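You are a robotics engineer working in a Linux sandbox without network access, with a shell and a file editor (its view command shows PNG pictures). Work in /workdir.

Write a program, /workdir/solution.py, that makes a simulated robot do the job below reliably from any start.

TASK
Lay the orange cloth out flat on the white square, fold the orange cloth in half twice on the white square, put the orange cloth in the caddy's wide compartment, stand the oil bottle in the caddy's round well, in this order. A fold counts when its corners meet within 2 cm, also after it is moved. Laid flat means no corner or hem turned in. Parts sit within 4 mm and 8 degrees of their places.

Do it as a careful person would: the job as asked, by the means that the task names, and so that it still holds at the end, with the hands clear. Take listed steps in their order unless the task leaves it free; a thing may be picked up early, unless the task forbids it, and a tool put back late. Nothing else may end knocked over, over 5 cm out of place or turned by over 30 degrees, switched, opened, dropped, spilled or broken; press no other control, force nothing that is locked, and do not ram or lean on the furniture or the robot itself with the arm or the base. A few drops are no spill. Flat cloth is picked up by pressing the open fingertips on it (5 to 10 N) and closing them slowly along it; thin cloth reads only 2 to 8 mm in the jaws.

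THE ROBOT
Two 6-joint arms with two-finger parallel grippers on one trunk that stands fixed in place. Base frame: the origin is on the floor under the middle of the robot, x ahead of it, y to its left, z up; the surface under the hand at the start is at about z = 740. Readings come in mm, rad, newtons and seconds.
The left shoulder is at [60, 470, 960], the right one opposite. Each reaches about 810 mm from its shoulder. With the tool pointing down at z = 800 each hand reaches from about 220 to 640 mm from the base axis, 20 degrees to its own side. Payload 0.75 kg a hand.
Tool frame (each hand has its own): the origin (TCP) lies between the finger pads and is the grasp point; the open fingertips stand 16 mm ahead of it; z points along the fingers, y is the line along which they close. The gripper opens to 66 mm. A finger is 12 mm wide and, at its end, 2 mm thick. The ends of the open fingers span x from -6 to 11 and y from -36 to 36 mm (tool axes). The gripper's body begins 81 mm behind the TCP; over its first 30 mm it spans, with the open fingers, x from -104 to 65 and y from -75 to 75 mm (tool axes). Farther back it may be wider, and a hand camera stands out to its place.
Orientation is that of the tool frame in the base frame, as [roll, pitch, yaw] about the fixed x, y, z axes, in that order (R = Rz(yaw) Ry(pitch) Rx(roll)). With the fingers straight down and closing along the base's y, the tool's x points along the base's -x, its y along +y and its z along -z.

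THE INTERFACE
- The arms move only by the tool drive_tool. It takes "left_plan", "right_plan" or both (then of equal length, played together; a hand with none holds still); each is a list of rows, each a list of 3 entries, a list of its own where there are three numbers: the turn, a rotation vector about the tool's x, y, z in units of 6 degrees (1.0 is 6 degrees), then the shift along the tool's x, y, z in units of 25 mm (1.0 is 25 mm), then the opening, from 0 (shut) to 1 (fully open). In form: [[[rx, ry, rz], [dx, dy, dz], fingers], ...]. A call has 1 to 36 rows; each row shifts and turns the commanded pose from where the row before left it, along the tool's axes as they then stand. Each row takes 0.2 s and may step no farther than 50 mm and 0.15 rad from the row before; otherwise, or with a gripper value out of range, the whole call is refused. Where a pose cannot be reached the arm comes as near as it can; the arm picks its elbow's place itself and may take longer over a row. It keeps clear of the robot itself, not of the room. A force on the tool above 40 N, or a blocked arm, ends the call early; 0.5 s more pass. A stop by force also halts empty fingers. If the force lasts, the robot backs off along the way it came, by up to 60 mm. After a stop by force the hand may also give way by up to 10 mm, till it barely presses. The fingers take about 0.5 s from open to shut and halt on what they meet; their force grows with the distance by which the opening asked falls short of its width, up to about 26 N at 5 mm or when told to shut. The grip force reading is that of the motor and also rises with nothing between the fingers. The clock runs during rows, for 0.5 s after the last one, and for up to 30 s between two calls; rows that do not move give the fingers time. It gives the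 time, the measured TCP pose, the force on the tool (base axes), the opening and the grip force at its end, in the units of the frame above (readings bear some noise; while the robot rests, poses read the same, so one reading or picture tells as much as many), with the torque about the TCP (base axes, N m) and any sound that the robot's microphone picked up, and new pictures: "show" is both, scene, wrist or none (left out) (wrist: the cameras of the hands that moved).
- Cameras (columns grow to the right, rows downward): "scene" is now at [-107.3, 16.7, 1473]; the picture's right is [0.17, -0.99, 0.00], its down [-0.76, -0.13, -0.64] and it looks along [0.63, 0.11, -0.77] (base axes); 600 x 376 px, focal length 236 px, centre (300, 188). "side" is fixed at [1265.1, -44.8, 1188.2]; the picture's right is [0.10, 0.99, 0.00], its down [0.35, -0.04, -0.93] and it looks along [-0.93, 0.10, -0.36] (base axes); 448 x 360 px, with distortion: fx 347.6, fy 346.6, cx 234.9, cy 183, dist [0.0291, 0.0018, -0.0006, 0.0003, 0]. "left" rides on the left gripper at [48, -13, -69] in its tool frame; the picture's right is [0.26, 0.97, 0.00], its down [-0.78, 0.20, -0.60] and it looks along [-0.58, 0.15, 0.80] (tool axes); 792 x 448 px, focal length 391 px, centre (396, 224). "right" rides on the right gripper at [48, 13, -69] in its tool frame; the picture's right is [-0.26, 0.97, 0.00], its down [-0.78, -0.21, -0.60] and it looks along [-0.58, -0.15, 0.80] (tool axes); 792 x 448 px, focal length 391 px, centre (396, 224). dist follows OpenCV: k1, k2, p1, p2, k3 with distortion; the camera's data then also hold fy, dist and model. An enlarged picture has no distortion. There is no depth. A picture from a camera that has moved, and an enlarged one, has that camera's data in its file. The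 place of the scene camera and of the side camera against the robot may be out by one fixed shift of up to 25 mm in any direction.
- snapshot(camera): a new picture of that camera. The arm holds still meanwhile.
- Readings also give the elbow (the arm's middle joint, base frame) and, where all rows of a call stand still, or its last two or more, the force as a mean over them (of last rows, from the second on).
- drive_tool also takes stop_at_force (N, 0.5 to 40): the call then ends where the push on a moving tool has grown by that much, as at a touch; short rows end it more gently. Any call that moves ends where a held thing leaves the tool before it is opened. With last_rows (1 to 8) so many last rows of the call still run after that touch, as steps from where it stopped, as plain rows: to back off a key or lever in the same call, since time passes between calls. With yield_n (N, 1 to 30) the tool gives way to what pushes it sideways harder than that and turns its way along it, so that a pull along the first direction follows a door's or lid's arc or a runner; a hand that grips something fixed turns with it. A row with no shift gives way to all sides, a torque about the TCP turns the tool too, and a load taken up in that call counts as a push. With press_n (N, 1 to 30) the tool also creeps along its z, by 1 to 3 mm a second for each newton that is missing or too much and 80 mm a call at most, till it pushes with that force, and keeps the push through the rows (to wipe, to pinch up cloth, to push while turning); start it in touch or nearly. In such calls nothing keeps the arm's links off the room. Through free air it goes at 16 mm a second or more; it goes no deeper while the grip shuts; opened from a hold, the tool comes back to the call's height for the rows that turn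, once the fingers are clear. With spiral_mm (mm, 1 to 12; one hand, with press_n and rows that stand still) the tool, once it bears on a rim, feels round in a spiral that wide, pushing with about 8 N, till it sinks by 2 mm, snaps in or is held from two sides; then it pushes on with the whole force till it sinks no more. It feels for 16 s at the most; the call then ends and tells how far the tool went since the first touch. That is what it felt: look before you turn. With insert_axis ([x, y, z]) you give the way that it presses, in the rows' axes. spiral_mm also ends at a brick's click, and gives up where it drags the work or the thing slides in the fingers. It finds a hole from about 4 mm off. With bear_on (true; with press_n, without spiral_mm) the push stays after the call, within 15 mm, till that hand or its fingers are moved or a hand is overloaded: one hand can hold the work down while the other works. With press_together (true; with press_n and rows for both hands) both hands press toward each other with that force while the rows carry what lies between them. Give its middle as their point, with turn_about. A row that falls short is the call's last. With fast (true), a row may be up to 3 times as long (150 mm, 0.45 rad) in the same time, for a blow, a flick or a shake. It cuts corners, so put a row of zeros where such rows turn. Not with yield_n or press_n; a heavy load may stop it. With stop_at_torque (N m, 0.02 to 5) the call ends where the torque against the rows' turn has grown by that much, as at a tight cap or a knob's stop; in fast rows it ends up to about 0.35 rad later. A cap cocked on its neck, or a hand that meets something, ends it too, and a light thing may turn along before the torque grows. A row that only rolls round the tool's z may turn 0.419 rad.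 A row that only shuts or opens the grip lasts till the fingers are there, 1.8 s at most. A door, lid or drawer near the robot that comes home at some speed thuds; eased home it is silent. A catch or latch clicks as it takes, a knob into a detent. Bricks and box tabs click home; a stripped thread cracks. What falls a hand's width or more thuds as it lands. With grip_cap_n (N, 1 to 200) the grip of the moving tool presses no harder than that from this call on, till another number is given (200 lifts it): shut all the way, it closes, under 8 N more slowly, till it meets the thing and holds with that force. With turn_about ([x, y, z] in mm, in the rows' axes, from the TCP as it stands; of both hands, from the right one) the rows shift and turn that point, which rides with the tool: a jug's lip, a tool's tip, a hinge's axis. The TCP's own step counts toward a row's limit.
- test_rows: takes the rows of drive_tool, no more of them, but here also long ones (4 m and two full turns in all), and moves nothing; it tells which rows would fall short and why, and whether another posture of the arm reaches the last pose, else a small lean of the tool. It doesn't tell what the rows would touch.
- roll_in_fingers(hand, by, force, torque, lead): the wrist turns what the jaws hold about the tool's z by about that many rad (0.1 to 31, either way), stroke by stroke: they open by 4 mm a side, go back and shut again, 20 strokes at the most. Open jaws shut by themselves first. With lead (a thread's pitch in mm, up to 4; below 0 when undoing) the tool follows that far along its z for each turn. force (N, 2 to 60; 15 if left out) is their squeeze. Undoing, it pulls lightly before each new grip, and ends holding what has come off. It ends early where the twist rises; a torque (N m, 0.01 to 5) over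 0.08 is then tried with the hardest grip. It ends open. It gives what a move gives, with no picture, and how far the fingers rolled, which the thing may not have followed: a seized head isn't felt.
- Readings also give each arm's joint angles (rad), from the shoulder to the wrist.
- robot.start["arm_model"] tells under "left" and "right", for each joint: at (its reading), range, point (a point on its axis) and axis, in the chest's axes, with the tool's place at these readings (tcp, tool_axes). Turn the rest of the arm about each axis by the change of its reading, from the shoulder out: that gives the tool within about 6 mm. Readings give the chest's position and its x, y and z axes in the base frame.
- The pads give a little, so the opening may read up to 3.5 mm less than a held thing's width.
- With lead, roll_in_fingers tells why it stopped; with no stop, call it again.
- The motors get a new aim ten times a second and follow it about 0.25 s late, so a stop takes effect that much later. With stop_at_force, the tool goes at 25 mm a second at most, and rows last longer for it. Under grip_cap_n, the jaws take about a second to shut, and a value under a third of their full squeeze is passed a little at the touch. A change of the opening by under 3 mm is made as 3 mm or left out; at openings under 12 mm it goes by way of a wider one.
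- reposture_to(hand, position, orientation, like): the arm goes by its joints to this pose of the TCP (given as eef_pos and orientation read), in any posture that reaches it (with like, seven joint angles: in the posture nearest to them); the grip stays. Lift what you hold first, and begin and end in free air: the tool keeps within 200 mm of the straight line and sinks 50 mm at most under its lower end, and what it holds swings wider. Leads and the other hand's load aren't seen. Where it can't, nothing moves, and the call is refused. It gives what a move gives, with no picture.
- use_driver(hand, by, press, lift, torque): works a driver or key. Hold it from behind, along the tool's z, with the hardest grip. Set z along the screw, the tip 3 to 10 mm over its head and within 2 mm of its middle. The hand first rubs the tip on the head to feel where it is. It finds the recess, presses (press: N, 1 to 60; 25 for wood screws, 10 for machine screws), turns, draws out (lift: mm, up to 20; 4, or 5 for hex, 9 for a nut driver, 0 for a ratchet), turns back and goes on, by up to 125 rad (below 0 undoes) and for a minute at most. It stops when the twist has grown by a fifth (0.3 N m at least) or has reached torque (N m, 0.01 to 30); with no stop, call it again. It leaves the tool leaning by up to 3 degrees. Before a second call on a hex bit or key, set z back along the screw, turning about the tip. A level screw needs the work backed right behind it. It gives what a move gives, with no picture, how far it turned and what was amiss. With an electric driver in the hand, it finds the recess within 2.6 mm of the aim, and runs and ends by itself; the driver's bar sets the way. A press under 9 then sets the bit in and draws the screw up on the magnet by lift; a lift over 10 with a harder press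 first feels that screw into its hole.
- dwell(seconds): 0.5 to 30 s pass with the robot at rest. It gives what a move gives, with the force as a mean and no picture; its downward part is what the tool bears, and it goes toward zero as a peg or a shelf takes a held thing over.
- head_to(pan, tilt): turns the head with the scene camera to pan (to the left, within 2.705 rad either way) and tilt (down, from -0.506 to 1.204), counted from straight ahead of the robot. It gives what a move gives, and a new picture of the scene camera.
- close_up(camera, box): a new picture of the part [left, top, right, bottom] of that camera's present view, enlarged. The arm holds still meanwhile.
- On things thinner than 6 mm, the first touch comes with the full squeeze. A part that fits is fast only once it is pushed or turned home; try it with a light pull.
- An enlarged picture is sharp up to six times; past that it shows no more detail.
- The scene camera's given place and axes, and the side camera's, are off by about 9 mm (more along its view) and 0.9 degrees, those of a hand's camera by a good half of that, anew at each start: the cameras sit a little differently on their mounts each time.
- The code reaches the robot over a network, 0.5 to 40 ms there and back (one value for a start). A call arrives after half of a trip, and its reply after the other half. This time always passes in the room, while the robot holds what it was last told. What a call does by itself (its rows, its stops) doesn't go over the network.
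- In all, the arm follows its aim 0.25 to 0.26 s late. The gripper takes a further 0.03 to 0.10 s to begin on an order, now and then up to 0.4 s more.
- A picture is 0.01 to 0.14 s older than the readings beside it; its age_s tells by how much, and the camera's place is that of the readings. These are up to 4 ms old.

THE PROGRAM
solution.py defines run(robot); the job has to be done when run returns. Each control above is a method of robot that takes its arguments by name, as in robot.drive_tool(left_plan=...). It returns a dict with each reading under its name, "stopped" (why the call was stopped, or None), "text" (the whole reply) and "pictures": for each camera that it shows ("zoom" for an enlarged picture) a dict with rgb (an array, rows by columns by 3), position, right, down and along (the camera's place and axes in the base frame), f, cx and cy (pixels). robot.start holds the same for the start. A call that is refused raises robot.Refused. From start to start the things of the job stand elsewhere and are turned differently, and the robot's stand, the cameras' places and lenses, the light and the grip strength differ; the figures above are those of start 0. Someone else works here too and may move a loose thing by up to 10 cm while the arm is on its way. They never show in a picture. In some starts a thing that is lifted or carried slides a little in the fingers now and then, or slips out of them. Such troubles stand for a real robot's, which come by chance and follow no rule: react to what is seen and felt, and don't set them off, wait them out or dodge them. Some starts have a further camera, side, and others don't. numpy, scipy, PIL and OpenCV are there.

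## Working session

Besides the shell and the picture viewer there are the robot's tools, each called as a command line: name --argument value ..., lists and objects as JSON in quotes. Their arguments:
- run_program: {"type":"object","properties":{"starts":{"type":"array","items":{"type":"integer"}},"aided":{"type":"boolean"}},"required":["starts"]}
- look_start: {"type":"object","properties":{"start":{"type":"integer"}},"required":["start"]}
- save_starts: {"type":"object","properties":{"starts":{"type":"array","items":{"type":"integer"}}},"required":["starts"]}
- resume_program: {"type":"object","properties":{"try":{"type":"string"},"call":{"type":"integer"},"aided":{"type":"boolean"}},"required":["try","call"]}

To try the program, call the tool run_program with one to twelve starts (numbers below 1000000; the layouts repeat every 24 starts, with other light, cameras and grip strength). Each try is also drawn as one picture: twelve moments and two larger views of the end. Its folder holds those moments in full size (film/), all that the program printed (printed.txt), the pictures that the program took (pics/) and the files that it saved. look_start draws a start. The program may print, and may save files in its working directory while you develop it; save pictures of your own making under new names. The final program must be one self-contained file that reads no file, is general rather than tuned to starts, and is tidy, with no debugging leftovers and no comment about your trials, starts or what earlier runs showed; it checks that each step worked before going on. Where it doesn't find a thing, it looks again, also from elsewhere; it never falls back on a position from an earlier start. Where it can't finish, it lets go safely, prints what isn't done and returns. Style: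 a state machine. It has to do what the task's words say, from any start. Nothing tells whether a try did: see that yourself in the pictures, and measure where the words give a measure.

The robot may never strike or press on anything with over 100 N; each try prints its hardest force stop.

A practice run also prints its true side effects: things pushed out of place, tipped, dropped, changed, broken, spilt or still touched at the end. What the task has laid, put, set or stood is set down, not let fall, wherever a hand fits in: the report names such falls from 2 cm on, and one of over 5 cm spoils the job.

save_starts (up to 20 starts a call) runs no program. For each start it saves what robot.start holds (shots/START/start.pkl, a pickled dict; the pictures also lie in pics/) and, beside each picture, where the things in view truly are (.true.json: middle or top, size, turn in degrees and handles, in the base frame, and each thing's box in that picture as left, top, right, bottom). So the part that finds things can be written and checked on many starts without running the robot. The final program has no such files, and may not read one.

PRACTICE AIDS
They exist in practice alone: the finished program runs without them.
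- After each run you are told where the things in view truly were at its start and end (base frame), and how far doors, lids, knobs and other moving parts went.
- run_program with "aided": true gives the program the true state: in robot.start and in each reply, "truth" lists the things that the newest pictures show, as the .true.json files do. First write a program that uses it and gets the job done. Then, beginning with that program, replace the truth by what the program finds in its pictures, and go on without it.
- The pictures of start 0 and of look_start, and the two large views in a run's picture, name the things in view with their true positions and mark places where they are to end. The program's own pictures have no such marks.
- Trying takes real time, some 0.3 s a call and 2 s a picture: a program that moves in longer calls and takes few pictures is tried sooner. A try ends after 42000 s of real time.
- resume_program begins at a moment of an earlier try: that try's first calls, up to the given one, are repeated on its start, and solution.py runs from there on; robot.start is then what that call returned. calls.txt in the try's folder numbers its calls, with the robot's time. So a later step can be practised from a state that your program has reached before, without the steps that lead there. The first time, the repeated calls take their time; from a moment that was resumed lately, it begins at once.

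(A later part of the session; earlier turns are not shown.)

```bash
cd /workdir; cat src/handling.py
```

```text
# ---------------------------------------------------------------- handling cloth

PRESS = 9.0  # newtons
SCOOP_LEAN = 0.75
CREEP = 1.4 * UP  # a row that doesn't move at all would wait for the fingers


class Pinch:
    """Where a hand is to pinch: the outer finger's spot, the way from it to the inner finger, and the opening.

    The inner finger stays put while the jaws shut, unless the pinch is centred. Partner is the other hand's place,
    and thickness is what the jaws read at least when they have a good hold.
    """

    def __init__(self, hand, outer, inward, opening, centred=False, partner=None, stance=None, thickness=1.45):
        self.hand, self.opening, self.centred, self.thickness = hand, opening, centred, thickness
        self.middle = outer + unit(inward) * opening / 2
        outward = heading(radial(hand, self.middle))
        utmost = self.middle + outward * (6.0 + max(0.0, outward @ unit(inward)) * opening / 2 * (not centred))
        self.stance = stance or level_attitude(hand, raised(utmost, TABLE), bearing(inward) + np.pi / 2, partner)
        if self.middle[0] < STAND_FRONT + 7 + 0.1 * abs(self.middle[1] - SHOULDER[hand][1]):
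            self.stance = None
        if self.stance:
            self.yaw, self.tilt = self.stance
            self.axes = attitude(self.yaw, self.tilt)
            self.sign = np.sign(self.axes[:2, 1] @ inward)
            self.line = self.sign * self.axes[:2, 1]
            self.askew = abs(float(cross2(self.line, unit(inward))))

    @classmethod
    def at_tip(cls, hand, tip, partner=None, opening=30.0):
        """A small bite of a tip, along its middle line; a larger one would crease it for good."""
        return cls(hand, tip.place - 2.0 * tip.inward, tip.inward, opening, partner=partner)

    @classmethod
    def along_hem(cls, hand, place, along, inside, inset, opening, centred=False):
        """A pleat across a hem, with both fingers on the cloth even where the jaws can't be set parallel to it."""
        across = turned(unit(along), np.pi / 2)
        across *= np.sign(across @ inside)
        pinch = cls(hand, place - opening / 2 * unit(along) + inset * across, along, opening, centred)
        if pinch.stance:
            pinch.middle = pinch.middle + across * max(0.0, pinch.askew * opening / 2 - 2.0)
        return pinch

    def touch(self):
        """The tool's tip when the fingers touch down."""
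        pad = np.clip(2.5 + 20 * self.tilt, -4.0, 9.0)
        return raised(self.middle - pad * self.axes[:2, 0], touch_height(self.axes))

    def face_about(self):
        """The same pinch with the hand turned by half a turn."""
        self.yaw, self.tilt, self.sign = wrapped(self.yaw + np.pi), -self.tilt, -self.sign
        self.axes = attitude(self.yaw, self.tilt)

    def rolled(self, angle):
        """The axes with the outer finger raised by this angle."""
        return spin(angle * raised(turned(self.line, np.pi / 2), 0.0)) @ self.axes

    def widen(self, more):
        self.opening += more
        if not self.centred:
            self.middle = self.middle + self.line * (more / 2 + 3.0)


def leant(axes, toward, angle):
    """The axes with the fingers swung toward a level direction."""
    return spin(angle * np.cross(-UP, raised(unit(toward[:2]), 0.0))) @ axes


def leaning(hand, tip, yaw, toward, angle):
    """Axes that lean by up to this angle: less where the arm's reach would bring the gripper down to the table."""
    for part in np.linspace(1, 0, 11):
        axes = leant(attitude(yaw), toward, part * angle)
        if -within_reach(hand, tip, axes)[2, 2] > np.cos(0.87):
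            break
    return axes


def touch_height(axes):
    return TABLE + 0.5 + 9.0 * norm(axes[:2, 2])


class Handler:
    """The hands' moves with the cloth."""

    def __init__(self, arms):
        self.arms = arms
        self.held = {}

    def holds(self, *hands):
        return all(hand in self.held and 0.7 < self.arms.width(hand) < 14 for hand in hands)

    def hover(self, spots):
        """Steers the tips till they stand right above their spots. Gives the aims that this took."""
        aims = dict(spots)
        for _ in range(3):
            self.arms.move({hand: [(aim + 7 * UP,)] for hand, aim in aims.items()}, speed=60)
            off = {hand: raised(self.arms.pose(hand)[0] - spot, 0.0) for hand, spot in spots.items()}
            if max(map(norm, off.values())) < 0.9:
                break
            aims = {hand: aims[hand] - 0.8 * np.clip(off[hand], -6, 6) for hand in spots}
        return aims

    def press_on(self, spots):
        """From just above, sets each tip on its spot and presses. Gives the poses that keep up the push."""
        arms = self.arms
        arms.play({hand: [(spot + height * UP, arms.aim(hand)[1], arms.opening[hand], push)
                          for height, push in ((4.0, 0.0), (0.5, 0.0), (0.0, PRESS))] for hand, spot in spots.items()})
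        return {hand: (raised(spot, arms.pose(hand)[0][2] - 0.5), arms.aim(hand)[1]) for hand, spot in spots.items()}

    def shut_on(self, pinches):
        spots = {p.hand: p.touch() for p in pinches}
        poses, tracks = self.press_on(self.hover(spots) if pinches[0].centred else spots), {}
        for p in pinches:
            tip, axes = poses[p.hand]
            slide = 0.0 if p.centred else p.sign / 2
            tracks[p.hand] = [(tip + slide * (p.opening - width) * axes[:, 1] + CREEP * (0.5 - row % 2), axes, width, PRESS)
                              for row, width in enumerate((*np.linspace(p.opening, 13.0, 6)[1:], 0.0, 0.0), 1)]
            self.held[p.hand] = p
        self.arms.play(tracks)

    def pinch(self, pinches):
        """Presses the open fingertips on the cloth and shuts them. True if every hand then holds some."""
        arms = self.arms
        if not arms.move({p.hand: [(p.touch() + 80 * UP, p.axes, p.opening),
                                   (p.touch() + 40 * UP,), (p.touch() + 12 * UP,)] for p in pinches}):
            return False
        self.shut_on(pinches)
        missed = [p for p in pinches if arms.width(p.hand) < p.thickness]
        if missed:
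            for p in missed:
                p.widen(10.0)
            arms.move({p.hand: [(arms.aim(p.hand)[0] + UP, None, 20.0), (arms.aim(p.hand)[0] + 2 * UP, None, p.opening),
                                (arms.aim(p.hand)[0] + 20 * UP,), (p.touch() + 16 * UP,)] for p in missed})
            self.shut_on(missed)
        return self.holds(*(p.hand for p in pinches))

    def let_go(self, hands, sweep=(0.0, 0.0), floor=TABLE):
        """Opens the jaws close above the floor and lifts them; a sweep lays over the flap that stood in them."""
        arms, paths = self.arms, {}
        high = [hand for hand in hands if self.holds(hand) and arms.aim(hand)[0][2] > floor + 25]
        for nearer in (0.0, 0.2, 0.2) if high else ():
            places = {hand: arms.aim(hand)[0] + nearer * (SHOULDER[hand] - arms.aim(hand)[0]) for hand in high}
            if arms.move({hand: [(raised(place, floor + 18),)] for hand, place in places.items()}, speed=120):
                break
        for hand in hands:
            tip = arms.aim(hand)[0]
            away = tip + raised(sweep, 0.0)
            paths[hand] = [(tip + CREEP, None, 16.0), (tip, None, 16.0 if any(sweep) else 36.0),
                           (tip + CREEP,), (away,), (away + 45 * UP,)]
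            self.held.pop(hand, None)
        arms.move(paths, speed=110)

    def drag(self, strokes):
        """Presses the fingertips on the cloth and slides it: (from, to) for each hand. False if out of reach."""
        stances = {hand: level_attitude(hand, raised(max(ends, key=lambda p: norm(p - SHOULDER[hand][:2])), TABLE),
                                        radial(hand, ends[1]), strokes[OTHER[hand]][1]) for hand, ends in strokes.items()}
        if not all(stances.values()):
            return False
        arms = self.arms
        axes = {hand: attitude(*stance) for hand, stance in stances.items()}
        spots = {hand: raised(strokes[hand][0], touch_height(axes[hand])) for hand in strokes}
        if not arms.move({hand: [(spot + 70 * UP, axes[hand], 16.0), (spot + 12 * UP,)] for hand, spot in spots.items()}):
            return False
        poses = self.press_on(spots)
        lags = {hand: np.zeros(2) for hand in strokes}
        longest = max(norm(end - start) for start, end in strokes.values())
        for share in (min(1.0, 14.0 / longest), min(1.0, 30.0 / longest), 1.0):
            places = {hand: start + share * (end - start) for hand, (start, end) in strokes.items()}
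            if not arms.move({hand: [(raised(places[hand] - lags[hand], poses[hand][0][2]),)] for hand in strokes}, 70, PRESS):
                break
            lags = {hand: np.clip(arms.miss(hand)[:2], -12, 12) for hand in strokes}
        arms.move({hand: [(arms.aim(hand)[0] + 45 * UP,)] for hand in strokes}, speed=110)
        return True

    def stroke(self, pinches, steps):
        """The inner finger pins the cloth while the outer one goes through (opening, height above the cloth) steps."""
        arms = self.arms

        def pose(p, pin, width, lift):
            return pin + raised(-p.line * width / 2, lift / 2), p.rolled(lift / width), width

        pins = {p.hand: p.touch() + raised(p.line * p.opening / 2, 0.0) for p in pinches}
        starts = {p.hand: pose(p, pins[p.hand], *steps[0]) for p in pinches}
        if not arms.move({hand: [(tip + 70 * UP, axes, width), (tip + 35 * UP,), (tip + 12 * UP,)]
                          for hand, (tip, axes, width) in starts.items()}):
            return
        pressed = self.press_on({hand: start[0] for hand, start in starts.items()})
        arms.play({p.hand: [(*pose(p, pins[p.hand] + pressed[p.hand][0] - starts[p.hand][0], *step), PRESS)
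                            for step in steps[1:]] for p in pinches})
        arms.move({p.hand: [(arms.aim(p.hand)[0] + 50 * UP,)] for p in pinches}, speed=130)

    def smooth(self, pinches):
        """A pinch backward: the outer finger skims over the corner and unfolds what lies on top of it."""
        self.stroke(pinches, list(zip(np.linspace(13.0, FULL_OPEN, 9), np.linspace(2.6, 0.8, 9))))

    def slip_off(self, hands):
        """Opens the leaning jaws and draws them back off the cloth."""
        paths = {}
        for hand in hands:
            tip, axes = self.arms.aim(hand)
            paths[hand] = [(tip + CREEP, None, 16.0), (tip, None, 26.0), (tip - 25 * axes[:, 2], None, 30.0),
                           (tip - 40 * axes[:, 2] + 25 * UP,)]
            self.held.pop(hand, None)
        self.arms.move(paths, speed=110)

    @staticmethod
    def trail(length, travel, slack=20.0, last=6.0):
        """(distance, height) of a hand that lays hanging cloth down: level at first, so that its end trails."""
        laid = min(25 + slack, 0.3 * length)
        return [(0.0, length + slack), (travel - length + laid - 10, length - laid), (travel - 25, last + 12), (travel, last)]

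    def lay_kite(self, start, end):
        """Hangs the cloth from the right hand and draws it out on the table. True if the hand still holds it."""
        arms = self.arms
        tip, upright = arms.aim("right")[0], attitude(bearing(end - start) + np.pi / 2)
        arms.move({"right": [(raised(tip[:2] + 25 * self.held["right"].line, TABLE + 90),)]})
        if self.holds("right"):
            arms.move({"right": [(raised((tip[:2] + start) / 2, TABLE + 380), upright), (raised(start, TABLE + 445), upright)]})
            self.put_down({"right": [(raised(start + gone * unit(end - start), TABLE + height), upright)
                                     for gone, height in self.trail(392.0, norm(end - start), 32.0, 14.0)]})
        return self.holds("right")

    def put_down(self, paths, speed=200.0):
        self.arms.move(paths, speed=speed)

    def lay(self, start, end, length, span, ease=16.0, by_corners=False):
        """Both hands lift the cloth till it hangs by this length, stretch it across the way and lay it from start to end.

        Jaws that hold corners turn with them, which keeps the hem between them from rolling over, and end leaning.
        True if both hands still hold the cloth.
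        """
        arms = self.arms
        tips = {hand: arms.pose(hand)[0][:2] for hand in HANDS}
        middle, line = (tips["left"] + tips["right"]) / 2, tips["left"] - tips["right"]
        turn = wrapped(np.pi / 2 - bearing(line))
        yaws = {hand: radial(hand, tips[hand]) + wrapped(bearing(arms.aim(hand)[1][:2, 1]) - np.pi / 2 - radial(hand, tips[hand]))
                for hand in HANDS}
        way = np.sign(end[0] - start[0])
        twists = {hand: by_corners * (0.7 * way * SIDE[hand] - wrapped(yaws[hand] - bearing(line), np.pi)) for hand in HANDS}

        def waypoint(hand, place, height, share, width, twisted=0.0):
            half = SIDE[hand] * width / 2 * heading(bearing(line) + share * turn)
            tip = raised(place + half, TABLE + height)
            yaw = yaws[hand] + share * turn + twisted * twists[hand]
            yaw = np.clip(yaw, radial(hand, tip) - 2.6, radial(hand, tip) + 2.6)
            return tip, attitude(yaw, lean_from(place - half, tip, yaw))

        arms.move({hand: [(raised(tips[hand] - SIDE[hand] * ease / 2 * unit(line), TABLE + 45),)] for hand in HANDS})
        if not self.holds(*HANDS):
            return False
        lift, down = {}, {}
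        for hand in HANDS:
            lift[hand] = [waypoint(hand, middle + share * (start - middle), np.interp(share, [0.0, 0.8], [90.0, length + 35]),
                                   share, norm(line) - ease, share / 2) for share in np.linspace(0, 1, 6)]
            lift[hand].append(waypoint(hand, start, length + 35, 1.0, span, 0.5))
            down[hand] = [waypoint(hand, start + gone * unit(end - start), height, 1.0, span, twisted)
                          for (gone, height), twisted in zip(self.trail(length, norm(end - start)), (0.5, 0.7, 1.0, 1.0))]
            tip, axes = down[hand][-1]
            yaw = bearing(axes[:2, 1]) - np.pi / 2
            if by_corners:
                inward = heading(-SIDE[hand] * (2.0 if way > 0 else 0.6))
                ends = [tip + raised([-way * back, 0], up) for (tip, _), back, up in zip(down[hand][-2:], (35, 14), (55, 26))]
                down[hand][-2:] = [(tip, leaning(hand, tip, yaw, inward, lean)) for tip, lean in zip(ends, (0.6, 0.8))]
                continue
            stance = extension(hand, tip, axes) > WRIST_REACH and level_attitude(hand, raised(tip, TABLE), yaw)
            if stance:
                axes = attitude(*stance) @ spin(np.pi * UP * (abs(wrapped(stance[0] - yaw)) > np.pi / 2))
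            down[hand][-2:] = [(tip + 9 * norm(axes[:2, 2]) * UP, axes) for tip, _ in down[hand][-2:]]
        arms.move(lift)
        self.put_down(down)
        return self.holds(*HANDS)

    def fan(self, target):
        """The left hand carries its end of a strip's spine over to the other end, and lets go there.

        It first peels the strip back along the diagonal, then circles the spine's middle, so the flap is never slack.
        Held high, the flap doesn't drag the lower half along. At last the fingers lean toward the flap, so that its
        two layers lie as they will once they are free.
        """
        arms = self.arms
        start = arms.pose("left")[0][:2]
        along = unit(target - start)
        across = turned(along, np.pi / 2)
        pivot = (start + target) / 2 - 17 * across
        yaw = wrapped(bearing(arms.aim("left")[1][:2, 1]) - np.pi / 2)

        def mirrored(angle, height, share=1.0, lean=0.0):
            normal = turned(along, angle)
            place = start + 2 * share * normal * ((pivot - start) @ normal)
            tip = raised(place - (share == 1) * unit(place - pivot) * max(height - 35, 0) ** 1.5 / 14, TABLE + height)
            return tip, leaning("left", tip, yaw - share * (np.pi - 2 * angle), turned(across, 2 * angle), lean)

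        peel = [mirrored(np.pi / 4, height, share) for share, height in ((0.15, 35.0), (0.5, 75.0), (1.0, 55.0))]
        circle = [mirrored(angle, np.interp(angle, [0.0, 0.05, 0.55, np.pi / 4], [15.0, 65.0, 65.0, 55.0]),
                           lean=np.interp(angle, [np.pi / 8, np.pi / 4], [0.7, 0.0]))
                  for angle in (*np.linspace(np.pi / 4, 0, 9)[1:-1], 0.05, 0.0)]
        arms.move({"left": peel + circle}, speed=110)
        self.slip_off(["left"])

    def scoop(self, place, inward, rise, depth=9.0):
        """The left hand leans till its lower finger slides under a fold, and shuts on the fold.

        That finger lifts the fold by rise, and on to the other one; an upper finger that came down would drag the top
        layer back. The smaller the rise, the surer is the hold.
        """
        arms, opening = self.arms, min(36.0 + 1.25 * rise, 46.0)
        axes = leant(attitude(bearing(inward) + np.pi / 2), inward, SCOOP_LEAN)
        axes = within_reach("left", raised(place, TABLE + 12), axes)
        to_middle = axes[:, 1] * np.sign(axes[2, 1]) * opening / 2

        def tip(gone, height):
            return raised(place + gone * inward, TABLE + 1.6 + height) + to_middle

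        if not arms.move({"left": [(tip(-30, 110), axes, opening), (tip(-30, 70),), (tip(-22, 25),), (tip(-18, 10),)]}):
            return
        level = (self.press_on({"left": tip(-16, 0)})["left"][0] - tip(-16, 0))[2] + 1.0
        arms.move({"left": [(tip(-16, level + 0.5),), (tip(depth, level),)]}, speed=45)
        gone, level = depth + 0.4 * rise, level + rise
        arms.move({"left": [(tip(gone, level),)]}, speed=45)
        travels = (opening - 5) * np.array([0.16, 0.32, 0.48, 0.64, 0.8, 1.0, 1.0])
        arms.play({"left": [(tip(gone + 0.34 * travel, level + 0.3 * travel) + CREEP * (row % 2), axes,
                             (opening - travel) * (row < 6), 0.0) for row, travel in enumerate(travels, 1)]})
        self.held["left"] = None
```

```bash
cd /workdir; cat src/vision.py; cat src/cloth.py
```

```text
# ---------------------------------------------------------------- pictures

class View:
    """A picture with the place and axes of its camera."""

    def __init__(self, picture):
        self.rgb = np.asarray(picture["rgb"], np.float32)
        self.position = np.array(picture["position"], float)
        u, _, vt = np.linalg.svd(np.column_stack([picture[k] for k in ("right", "down", "along")]))
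        self.axes = u @ vt
        self.f = float(picture["f"])
        self.centre = np.array([picture["cx"], picture["cy"]], float) - 0.5
        self.size = np.array(self.rgb.shape[1::-1])

    def placed(self, position, axes):
        other = copy.copy(self)
        other.position, other.axes = position, axes
        return other

    def project(self, points):
        local = (np.asarray(points, float) - self.position) @ self.axes
        return self.centre + self.f * local[..., :2] / np.maximum(local[..., 2:], 1.0)

    def rays(self, pixels):
        flat = (np.asarray(pixels, float) - self.centre) / self.f
        return np.concatenate([flat, np.ones_like(flat[..., :1])], -1) @ self.axes.T

    def on_plane(self, pixels, z):
        rays = self.rays(pixels)
        return self.position[:2] + rays[..., :2] * (z - self.position[2]) / np.minimum(rays[..., 2:], -1e-3)

    def inside(self, pixels, margin=0):
        return np.all((pixels >= margin) & (pixels <= self.size - 1 - margin), -1)

    def clear_of_stand(self, pixels):
        return self.on_plane(pixels, STAND_TOP)[..., 0] > STAND_FRONT

    def region(self, corners):
        """The pixels that a flat convex outline covers."""
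        corners = np.asarray(corners, float)
        rim = np.concatenate([np.linspace(a, b, 20) for a, b in zip(corners, np.roll(corners, -1, 0))])
        rim = rim[(rim - self.position) @ self.axes[:, 2] > 20]
        mask = np.zeros(self.rgb.shape[:2], np.uint8)
        if len(rim) > 2:
            cv2.fillConvexPoly(mask, cv2.convexHull(np.round(self.project(rim)).astype(np.int32)), 1)
        return mask > 0


def sample(image, pixels):
    pixels = np.asarray(pixels, float)
    return ndimage.map_coordinates(image, [pixels[..., 1], pixels[..., 0]], order=1, mode="nearest")


def warmth(rgb):
    return (rgb[..., 0] - rgb[..., 2]) / (rgb[..., 0] + rgb[..., 2] + 6.0)


def square_rim(view, middle, slack=90.0, z=TABLE):
    """Pixels on the border between the white square and the wood."""
    rgb = cv2.GaussianBlur(view.rgb, (0, 0), 1.0)
    warm, blue = warmth(rgb), rgb[..., 2]
    core = view.region(raised(rectangle(middle, SQUARE - 120), z))
    if core.sum() < 200:
        return np.zeros((0, 2))
    level = np.percentile(blue[core], 85)
    white = np.median(warm[core & (blue > 0.8 * level)])
    around = view.region(raised(rectangle(middle, SQUARE + 250), z)) & (warm > white + 0.05) & (blue > 0.3 * level)
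    if around.sum() < 200:
        return np.zeros((0, 2))
    wood = np.median(warm[around])
    pale = (warm < (white + wood) / 2) & (blue > 0.45 * level)
    labels, count = ndimage.label(cv2.morphologyEx(pale.astype(np.uint8), cv2.MORPH_OPEN, np.ones((5, 5))))
    mask = labels == 1 + np.argmax(np.bincount(labels[core], minlength=count + 2)[1:])
    outlines, _ = cv2.findContours(mask.astype(np.uint8), cv2.RETR_EXTERNAL, cv2.CHAIN_APPROX_NONE)
    if not outlines:
        return np.zeros((0, 2))
    pixels = max(outlines, key=len)[::4, 0].astype(float)
    near_rim = np.abs(np.abs(view.on_plane(pixels, z) - middle[:2]).max(1) - SQUARE / 2) < slack
    pixels = pixels[view.inside(pixels, 8) & near_rim & view.clear_of_stand(pixels)]
    soft = cv2.GaussianBlur(mask.astype(np.float32), (0, 0), 3.0)
    outward = -np.stack([sample(np.gradient(soft, axis=a), pixels) for a in (1, 0)], -1)
    outward /= np.linalg.norm(outward, axis=1, keepdims=True) + 1e-9
    steps = np.linspace(-4, 4, 33)
    profile = sample(blue, pixels[:, None] + steps[:, None] * outward[:, None])
    share = (profile - profile[:, -1:]) / np.maximum(profile[:, :1] - profile[:, -1:], 1.0)
    edge = pixels + outward * (np.clip(share, 0, 1).mean(1, keepdims=True) - 0.5) * 8.25
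    beyond = sample(warm, pixels + 6 * outward)
    good = (np.abs(beyond - wood) < 0.6 * (wood - white)) & (profile[:, -1] > 0.3 * profile[:, 0])
    return edge[good & (profile[:, -1] < 0.92 * profile[:, 0])]


def rim_misfit(view, pixels, middle, yaw, z=TABLE):
    """How many pixels each rim point lies off the nearest side of the square."""
    local = turned(view.on_plane(pixels, z) - middle[:2], -yaw)
    side = np.argmax(np.stack([-local[:, 1], local[:, 0], local[:, 1], -local[:, 0]]), 0)
    corners = raised(rectangle(middle, SQUARE, yaw), z) - view.position
    normals = np.cross(corners, np.roll(corners, -1, 0))
    normals /= np.linalg.norm((normals @ view.axes)[:, :2], axis=1, keepdims=True)
    return view.f * np.sum(view.rays(pixels) * normals[side], 1)


def rough_square(view):
    """The middle of the square from its far and side edges (the robot may hide the near one), or None."""
    step = 5.0
    grid = np.stack(np.meshgrid(np.arange(150, 950, step), np.arange(-500, 500, step), indexing="ij"), -1)
    pixels = view.project(raised(grid, TABLE))
    blue = np.log(sample(view.rgb[..., 2], pixels) + 10)
    half, contrasts = SQUARE / 2 / step, []
    for size, outward in (((4, 56), (1, 0)), ((56, 4), (0, 1)), ((56, 4), (0, -1))):
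        band = ndimage.uniform_filter(blue, size, mode="nearest")
        inner, outer = (ndimage.shift(band, -np.multiply(outward, half + d), order=0, mode="nearest") for d in (-3, 3))
        contrasts.append(np.minimum(inner - outer, 0.8))
    score = np.min(contrasts, 0) + 0.2 * np.mean(contrasts, 0)
    best = np.unravel_index(np.argmax(score), score.shape)
    return grid[best] if np.min(contrasts, 0)[best] > 0.06 else None


def finger_corners(views):
    """The pixels of the open fingertips' top corners, from what stays dark in all of a hand's pictures."""
    grey = np.max([view.rgb.mean(2) for view in views], 0)
    rows, columns = np.indices(grey.shape)
    corners = []
    for expected in views[0].project(FINGER_CORNERS):
        window = np.hypot(columns - expected[0], rows - expected[1]) < 85
        dark = window & (grey < 0.45 * np.percentile(grey[window], 80))
        labels, count = ndimage.label(cv2.morphologyEx(dark.astype(np.uint8), cv2.MORPH_OPEN, np.ones((3, 3))))
        if not count:
            return None
        pixels = np.argwhere(labels == 1 + np.argmax(np.bincount(labels.ravel())[1:]))[:, ::-1]
        height = pixels @ unit((0.5 * np.sign(views[0].centre[0] - expected[0]), -1))
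        corners.append(pixels[height > height.max() - 1.5].mean(0))
        if norm(corners[-1] - expected) > 75:
            return None
    return np.array(corners)


def robust_fit(misfit, spread, start=None, scales=(20.0, 3.0, 0.7)):
    """Least squares that shrugs off stray points; spread is how far each unknown is expected to stray."""
    x = np.zeros(len(spread)) if start is None else start
    for scale in scales:
        def residuals(x):
            off = misfit(x)
            return np.concatenate([np.sign(off) * scale * np.sqrt(np.log1p((off / scale) ** 2)), x / spread])
        x = optimize.least_squares(residuals, x, x_scale=spread, method="lm", max_nfev=25 * len(x), ftol=1e-4).x
    return x


class Eyes:
    """Takes pictures and gives them the true places of their cameras."""

    CAMERA_SPREAD = np.array([12.0, 12.0, 16.0, 0.015, 0.015, 0.015])
    ARM_SPREAD = np.array([0.02, 0.008, 0.008, 0.06, 0.03, 0.05, 5.0, 5.0, 5.0, 0.01, 0.01, 0.01])

    def __init__(self, robot, arms):
        self.robot, self.arms = robot, arms
        self.whole = None
        self.mount = {hand: np.zeros(6) for hand in HANDS}

    def turn_head(self, pan, tilt):
        self.arms.last = self.robot.head_to(pan=pan, tilt=tilt)
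        self.whole = View(self.arms.last["pictures"]["scene"])

    def scene(self, points):
        """A close-up of the scene camera that takes in these points."""
        pixels = self.whole.project(points)
        low = np.clip(np.floor(pixels.min(0)), 0, self.whole.size - 20)
        high = np.clip(np.ceil(pixels.max(0)), low + 20, self.whole.size)
        reply = self.robot.close_up(camera="scene", box=[int(v) for v in (*low, *high)])
        return View(reply["pictures"]["zoom"]).placed(self.whole.position, self.whole.axes)

    def raw_wrist(self, hand):
        """The hand's picture of the last call, with the camera's place in the tool frame and the read pose."""
        view = View(self.arms.last["pictures"][hand])
        tip, axes = self.arms.reading(hand)
        local = view.placed(axes.T @ (view.position - tip), axes.T @ view.axes)
        return local, (tip, axes), joint_lines(hand, tip, axes)

    @staticmethod
    def mounted(local, mount):
        return local.placed(local.position + mount[:3], spin(mount[3:]) @ local.axes)

    def true_wrist(self, shot, errors):
        local, pose, lines = shot
        local = self.mounted(local, errors[6:])
        tip, axes = displaced(lines, errors[:6], *pose)
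        return local.placed(tip + axes @ local.position, axes @ local.axes)

    def wrist(self, hand):
        return self.true_wrist(self.raw_wrist(hand), np.concatenate([self.arms.offsets[hand], self.mount[hand]]))

    def calibrate(self, middle, scene, shots):
        """Fits the square's place, the joints' offsets and the cameras' mounts to the square's rim.

        Gives the square's middle, or None if the pictures don't agree.
        """
        fingers = {hand: finger_corners([shot[0] for shot in shots[hand]]) for hand in HANDS}
        spread = np.concatenate([[100.0, 100.0, 0.1], self.CAMERA_SPREAD, self.ARM_SPREAD, self.ARM_SPREAD])

        def unpack(x):
            errors = dict(zip(HANDS, (x[9:21], x[21:33])))
            views = [scene.placed(scene.position + x[3:6], spin(x[6:9]) @ scene.axes)]
            views += [self.true_wrist(shot, errors[hand]) for hand in HANDS for shot in shots[hand]]
            return middle + x[:2], x[2], errors, views

        def misfit(x):
            centre, yaw, errors, views = unpack(x)
            parts = [rim_misfit(view, rim, centre, yaw) * (2.0 if view is views[0] else 0.4)
                     for view, rim in zip(views, rims)]
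            for hand in HANDS:
                if fingers[hand] is not None:
                    seen = self.mounted(shots[hand][0][0], errors[hand][6:]).project(FINGER_CORNERS)
                    parts.append(np.repeat((seen - fingers[hand]).ravel() * 0.15, 16))
            return np.concatenate(parts)

        x = np.zeros(len(spread))
        for slack, scales in ((90.0, (20.0, 3.0)), (25.0, (3.0, 0.7))):
            centre, _, _, views = unpack(x)
            rims = [square_rim(view, centre, slack) for view in views]
            x = robust_fit(misfit, spread, x, scales)
        centre, yaw, errors, views = unpack(x)
        fits = [len(rim) > 40 and np.median(np.abs(rim_misfit(view, rim, centre, yaw))) < 2.0
                for view, rim in zip(views, rims)]
        good = [sum(fits[1:1 + len(shots["left"])]), sum(fits[1 + len(shots["left"]):])]
        if not fits[0] or min(good) < 3:
            return None
        self.whole = self.whole.placed(views[0].position, views[0].axes)
        for hand in HANDS:
            self.arms.offsets[hand], self.mount[hand] = errors[hand][:6], errors[hand][6:]
        return centre


# ---------------------------------------------------------------- the cloth's outline

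def fitted_line(points):
    direction, point = cv2.fitLine(points.astype(np.float32), cv2.DIST_HUBER, 2, 0.01, 0.01).reshape(2, 2).astype(float)
    return point, direction


def crossing(first, second, least=0.5):
    """Where two lines (point, direction) cross, or None if they are nearly parallel."""
    (p, a), (q, b) = first, second
    return p + a * cross2(q - p, b) / cross2(a, b) if abs(cross2(a, b)) > least else None


class Outline:
    """The cloth's silhouette on the table, counter-clockwise in steps of 2 mm, with its tips."""

    STEP = 2.0

    def __init__(self, points):
        if np.sum(cross2(points, np.roll(points, -1, 0))) < 0:
            points = points[::-1]
        closed = np.vstack([points, points[:1]])
        run = np.concatenate([[0], np.cumsum(np.linalg.norm(np.diff(closed, axis=0), axis=1))])
        marks = np.arange(0, run[-1], self.STEP)
        self.points = np.column_stack([np.interp(marks, run, closed[:, k]) for k in (0, 1)])
        self.contour = self.points.astype(np.float32)
        moments = cv2.moments(self.contour)
        self.area = moments["m00"]
        self.middle = np.array([moments["m10"], moments["m01"]]) / max(self.area, 1.0)
        self.tips = self.find_tips()

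    def depth(self, point):
        """How far inside the outline a point lies."""
        return cv2.pointPolygonTest(self.contour, (float(point[0]), float(point[1])), True)

    def edge_from(self, index, way):
        """A point on the edge that leaves this place, the edge's direction and how far it runs straight."""
        ahead = self.points[(index + way * np.arange(min(170, len(self.points) // 2))) % len(self.points)]
        run = 10
        while run < len(ahead) - 1:
            chord = unit(ahead[run + 1] - ahead[2])
            if np.abs(cross2(ahead[2:run + 1] - ahead[2], chord)).max() > 2.5 + 0.02 * run:
                break
            run += 1
        part = ahead[3:int(np.clip(0.7 * run, 10, 25))]
        direction = np.linalg.svd(part - part.mean(0))[2][0]
        return part.mean(0), direction * np.sign(direction @ (part[-1] - part[0])), run * self.STEP

    def find_tips(self):
        if len(self.points) < 60:
            return []
        before, after = self.points - np.roll(self.points, 8, 0), np.roll(self.points, -8, 0) - self.points
        bend = np.arctan2(cross2(before, after), np.sum(before * after, 1))
        bend = ndimage.gaussian_filter1d(bend, 1.0, mode="wrap")
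        tips = []
        for index in np.flatnonzero((bend == ndimage.maximum_filter1d(bend, 13, mode="wrap")) & (bend > 0.4)):
            (p, a, run_a), (q, b, run_b) = self.edge_from(index, 1), self.edge_from(index, -1)
            angle = np.arctan2(cross2(a, b), a @ b) % (2 * np.pi)
            place = self.points[index]
            if 0.3 < angle < 2.6:
                meeting = p + a * cross2(q - p, b) / cross2(a, b)
                place = place + (meeting - place) * min(1.0, 4.0 / (norm(meeting - place) + 1e-9))
                tips.append(Tip(place, turned(a, angle / 2), angle, (run_a, run_b), norm(meeting - self.points[index])))
        return tips

    def corner_near(self, place):
        """Where the edges beside a corner would meet if nothing were turned in."""
        index = int(np.argmin(np.linalg.norm(self.points - place, axis=1)))
        corner = crossing(*(fitted_line(self.points[(index + way * np.arange(15, 45)) % len(self.points)]) for way in (1, -1)))
        return corner if corner is not None and norm(corner - place) < 25 else place

    def cut_at(self, corner, inward):
        """How deep a corner is cut off: by the gap to where it should be, and by how blunt it is."""
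        near = self.points[np.linalg.norm(self.points - corner, axis=1) < 90] - corner
        if len(near) < 5:
            return 90.0, 90.0
        along, across = near @ inward, cross2(inward, near)
        return along.min(), np.ptp(across[along < along.min() + 7]) / 2 - 6

    def farthest(self, scores):
        """The tip at the point with the highest score, or a blunt stand-in for one."""
        place = self.points[np.argmax(scores)]
        near = [tip for tip in self.tips if norm(tip.place - place) < 14]
        return max(near, key=lambda tip: tip.cornerness) if near else Tip(place, unit(self.middle - place))


class Sheet:
    """An outline taken as four-sided. Corners run near right, far right, far left, near left."""

    def __init__(self, outline):
        points = outline.points
        box = cv2.boxPoints(cv2.minAreaRect(outline.contour))
        yaw = wrapped(bearing(box[1] - box[0]), np.pi / 2)
        scores = [points @ heading(yaw + (k - 1.5) * np.pi / 2) for k in range(4)]
        self.tips = [outline.farthest(score) for score in scores]
        ends = [int(np.argmax(score)) for score in scores]
        lines, self.waviness = [], []
        for first, last in zip(ends, ends[1:] + ends[:1]):
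            side = np.roll(points, -first, 0)[:max((last - first) % len(points), 6)]
            side = side[len(side) // 6:-(len(side) // 6)]
            lines.append(fitted_line(side))
            self.waviness.append(float(np.abs(cross2(side - lines[-1][0], lines[-1][1])).max()))
        frame = [crossing(line, before) for line, before in zip(lines, lines[-1:] + lines[:-1])]
        frame = np.array([points[end] if corner is None else corner for corner, end in zip(frame, ends)])
        self.fill = outline.area / max(cv2.contourArea(frame.astype(np.float32)), 1.0)
        self.corners = np.array([outline.corner_near(corner) for corner in frame])
        edges = np.roll(self.corners, -1, 0) - self.corners
        self.sides = np.linalg.norm(edges, axis=1)
        self.inward = [unit(unit(ahead) - unit(behind)) for ahead, behind in zip(edges, np.roll(edges, 1, 0))]
        self.skews = np.abs(np.sum(edges * np.roll(edges, 1, 0), 1)) / (self.sides * np.roll(self.sides, 1) + 1e-9)
        self.gaps, bluntness = np.array([outline.cut_at(*pair) for pair in zip(self.corners, self.inward)]).T
        self.cuts = np.maximum(bluntness, self.gaps - 3.5)
        self.middle = self.corners.mean(0)
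        self.yaw = bearing(edges[0] - edges[2] + turned(edges[1] - edges[3], -np.pi / 2))


class Tip:
    """A convex bend of the outline."""

    def __init__(self, place, inward, angle=2.4, runs=(0, 0), bluntness=10.0):
        self.place, self.inward, self.angle = place, inward, angle
        # Where a fold crosses a hem the outline is obtuse, so a sharper tip is likely one of the cloth's corners.
        self.cornerness = float(np.interp(np.degrees(angle), [20, 45, 80, 96, 110], [0.5, 0.75, 1.0, 1.0, 0.05])
                                * np.interp(min(runs), [20, 45], [0.6, 1.0])
                                * np.interp(bluntness * np.sin(angle / 2), [3, 10], [1.0, 0.5]))


def corner_odds(view, outline, tip):
    """The log odds that a tip of crumpled cloth is a corner: it is sharp, sticks out and lies too flat to cast a shadow.

    Tips on the far side are often just the crests of folds.
    """
    light = np.log(view.rgb[..., 0] + 6)
    beside = np.array([tip.place + run * turned(tip.inward, way * tip.angle / 2) + 3.5 * turned(tip.inward, way * (tip.angle + np.pi) / 2)
                       for run in range(2, 26, 2) for way in (1, -1)])
    close, clear = (sample(light, view.project(raised(points, TABLE)))
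                    for points in (beside, beside + 1.2 * (beside - tip.place - 10 * tip.inward)))
    shadow = np.clip(np.median(clear) - np.percentile(close, 20), 0.0, 0.6)
    prominence = norm(tip.place - outline.middle) / np.linalg.norm(outline.points - outline.middle, axis=1).max()
    return (1.75 * prominence + tip.inward @ [1.6, -1.0] - 5.7 * max(tip.angle - 1.66, 0.0)
            + 0.57 * outline.depth(tip.place) - 3.2 * shadow)


def orange_outline(view, square, z=TABLE + 1.5, left_limit=SQUARE / 2 + 28):
    """The largest orange patch on the table to the right of the caddy, or None."""
    rgb = cv2.GaussianBlur(view.rgb, (0, 0), 0.7)
    pixels = np.stack(np.indices(rgb.shape[:2])[::-1], -1)
    offset = view.on_plane(pixels, z) - square
    table = (offset[..., 0] > -TABLE_FRONT - 12) & (offset[..., 0] < 380) & (offset[..., 1] > -TABLE_RIGHT - 5) & (offset[..., 1] < left_limit)
    logs = np.log(rgb + 6)
    red, yellow, light = logs[..., 0] - logs[..., 1], logs[..., 0] - logs[..., 2], logs[..., 0]
    from_square = np.abs(offset).max(-1) - SQUARE / 2
    bare = table & (from_square > 10) & view.clear_of_stand(pixels)
    if bare.sum() < 500:
        return None
    bare &= np.abs(yellow - np.percentile(yellow[bare], 35)) < 0.12
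    red, yellow, light = (value - np.median(value[bare]) for value in (red, yellow, light))
    orange = np.maximum(red / 0.075, yellow / 0.26)
    core = table & (orange > 1.3) & (light > -0.3)
    if core.sum() < 100:
        return None
    shadow = np.interp(-light, [0.15, 0.5, 1.0], [0.0, 1.8, 4.0])
    level = np.median(orange[core])
    mask = table & (orange > np.where(from_square < -2, 0.12 * level - 0.3 + 0.5 * shadow, min(1.0, 0.38 * level) + shadow))
    mask = cv2.morphologyEx(mask.astype(np.uint8), cv2.MORPH_CLOSE, np.ones((3, 3)))
    labels, count = ndimage.label(cv2.morphologyEx(mask, cv2.MORPH_OPEN, np.ones((2, 2)), anchor=(0, 0)))
    if not count:
        return None
    patch = labels == 1 + np.argmax(np.bincount(labels[core], minlength=count + 1)[1:])
    patch = (ndimage.binary_dilation(patch, iterations=2) & (mask > 0)).astype(np.uint8)
    patch = cv2.morphologyEx(patch, cv2.MORPH_CLOSE, cv2.getStructuringElement(cv2.MORPH_ELLIPSE, (13, 13)))
    contour = max(cv2.findContours(patch, cv2.RETR_EXTERNAL, cv2.CHAIN_APPROX_NONE)[0], key=len)
    points = view.on_plane(ndimage.gaussian_filter1d(contour[:, 0].astype(float), 1.0, axis=0, mode="wrap"), z)
    if len(points) < 60:
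        return None
    outline = Outline(points)
    return outline if outline.area > 0.08 * CLOTH ** 2 else None
```

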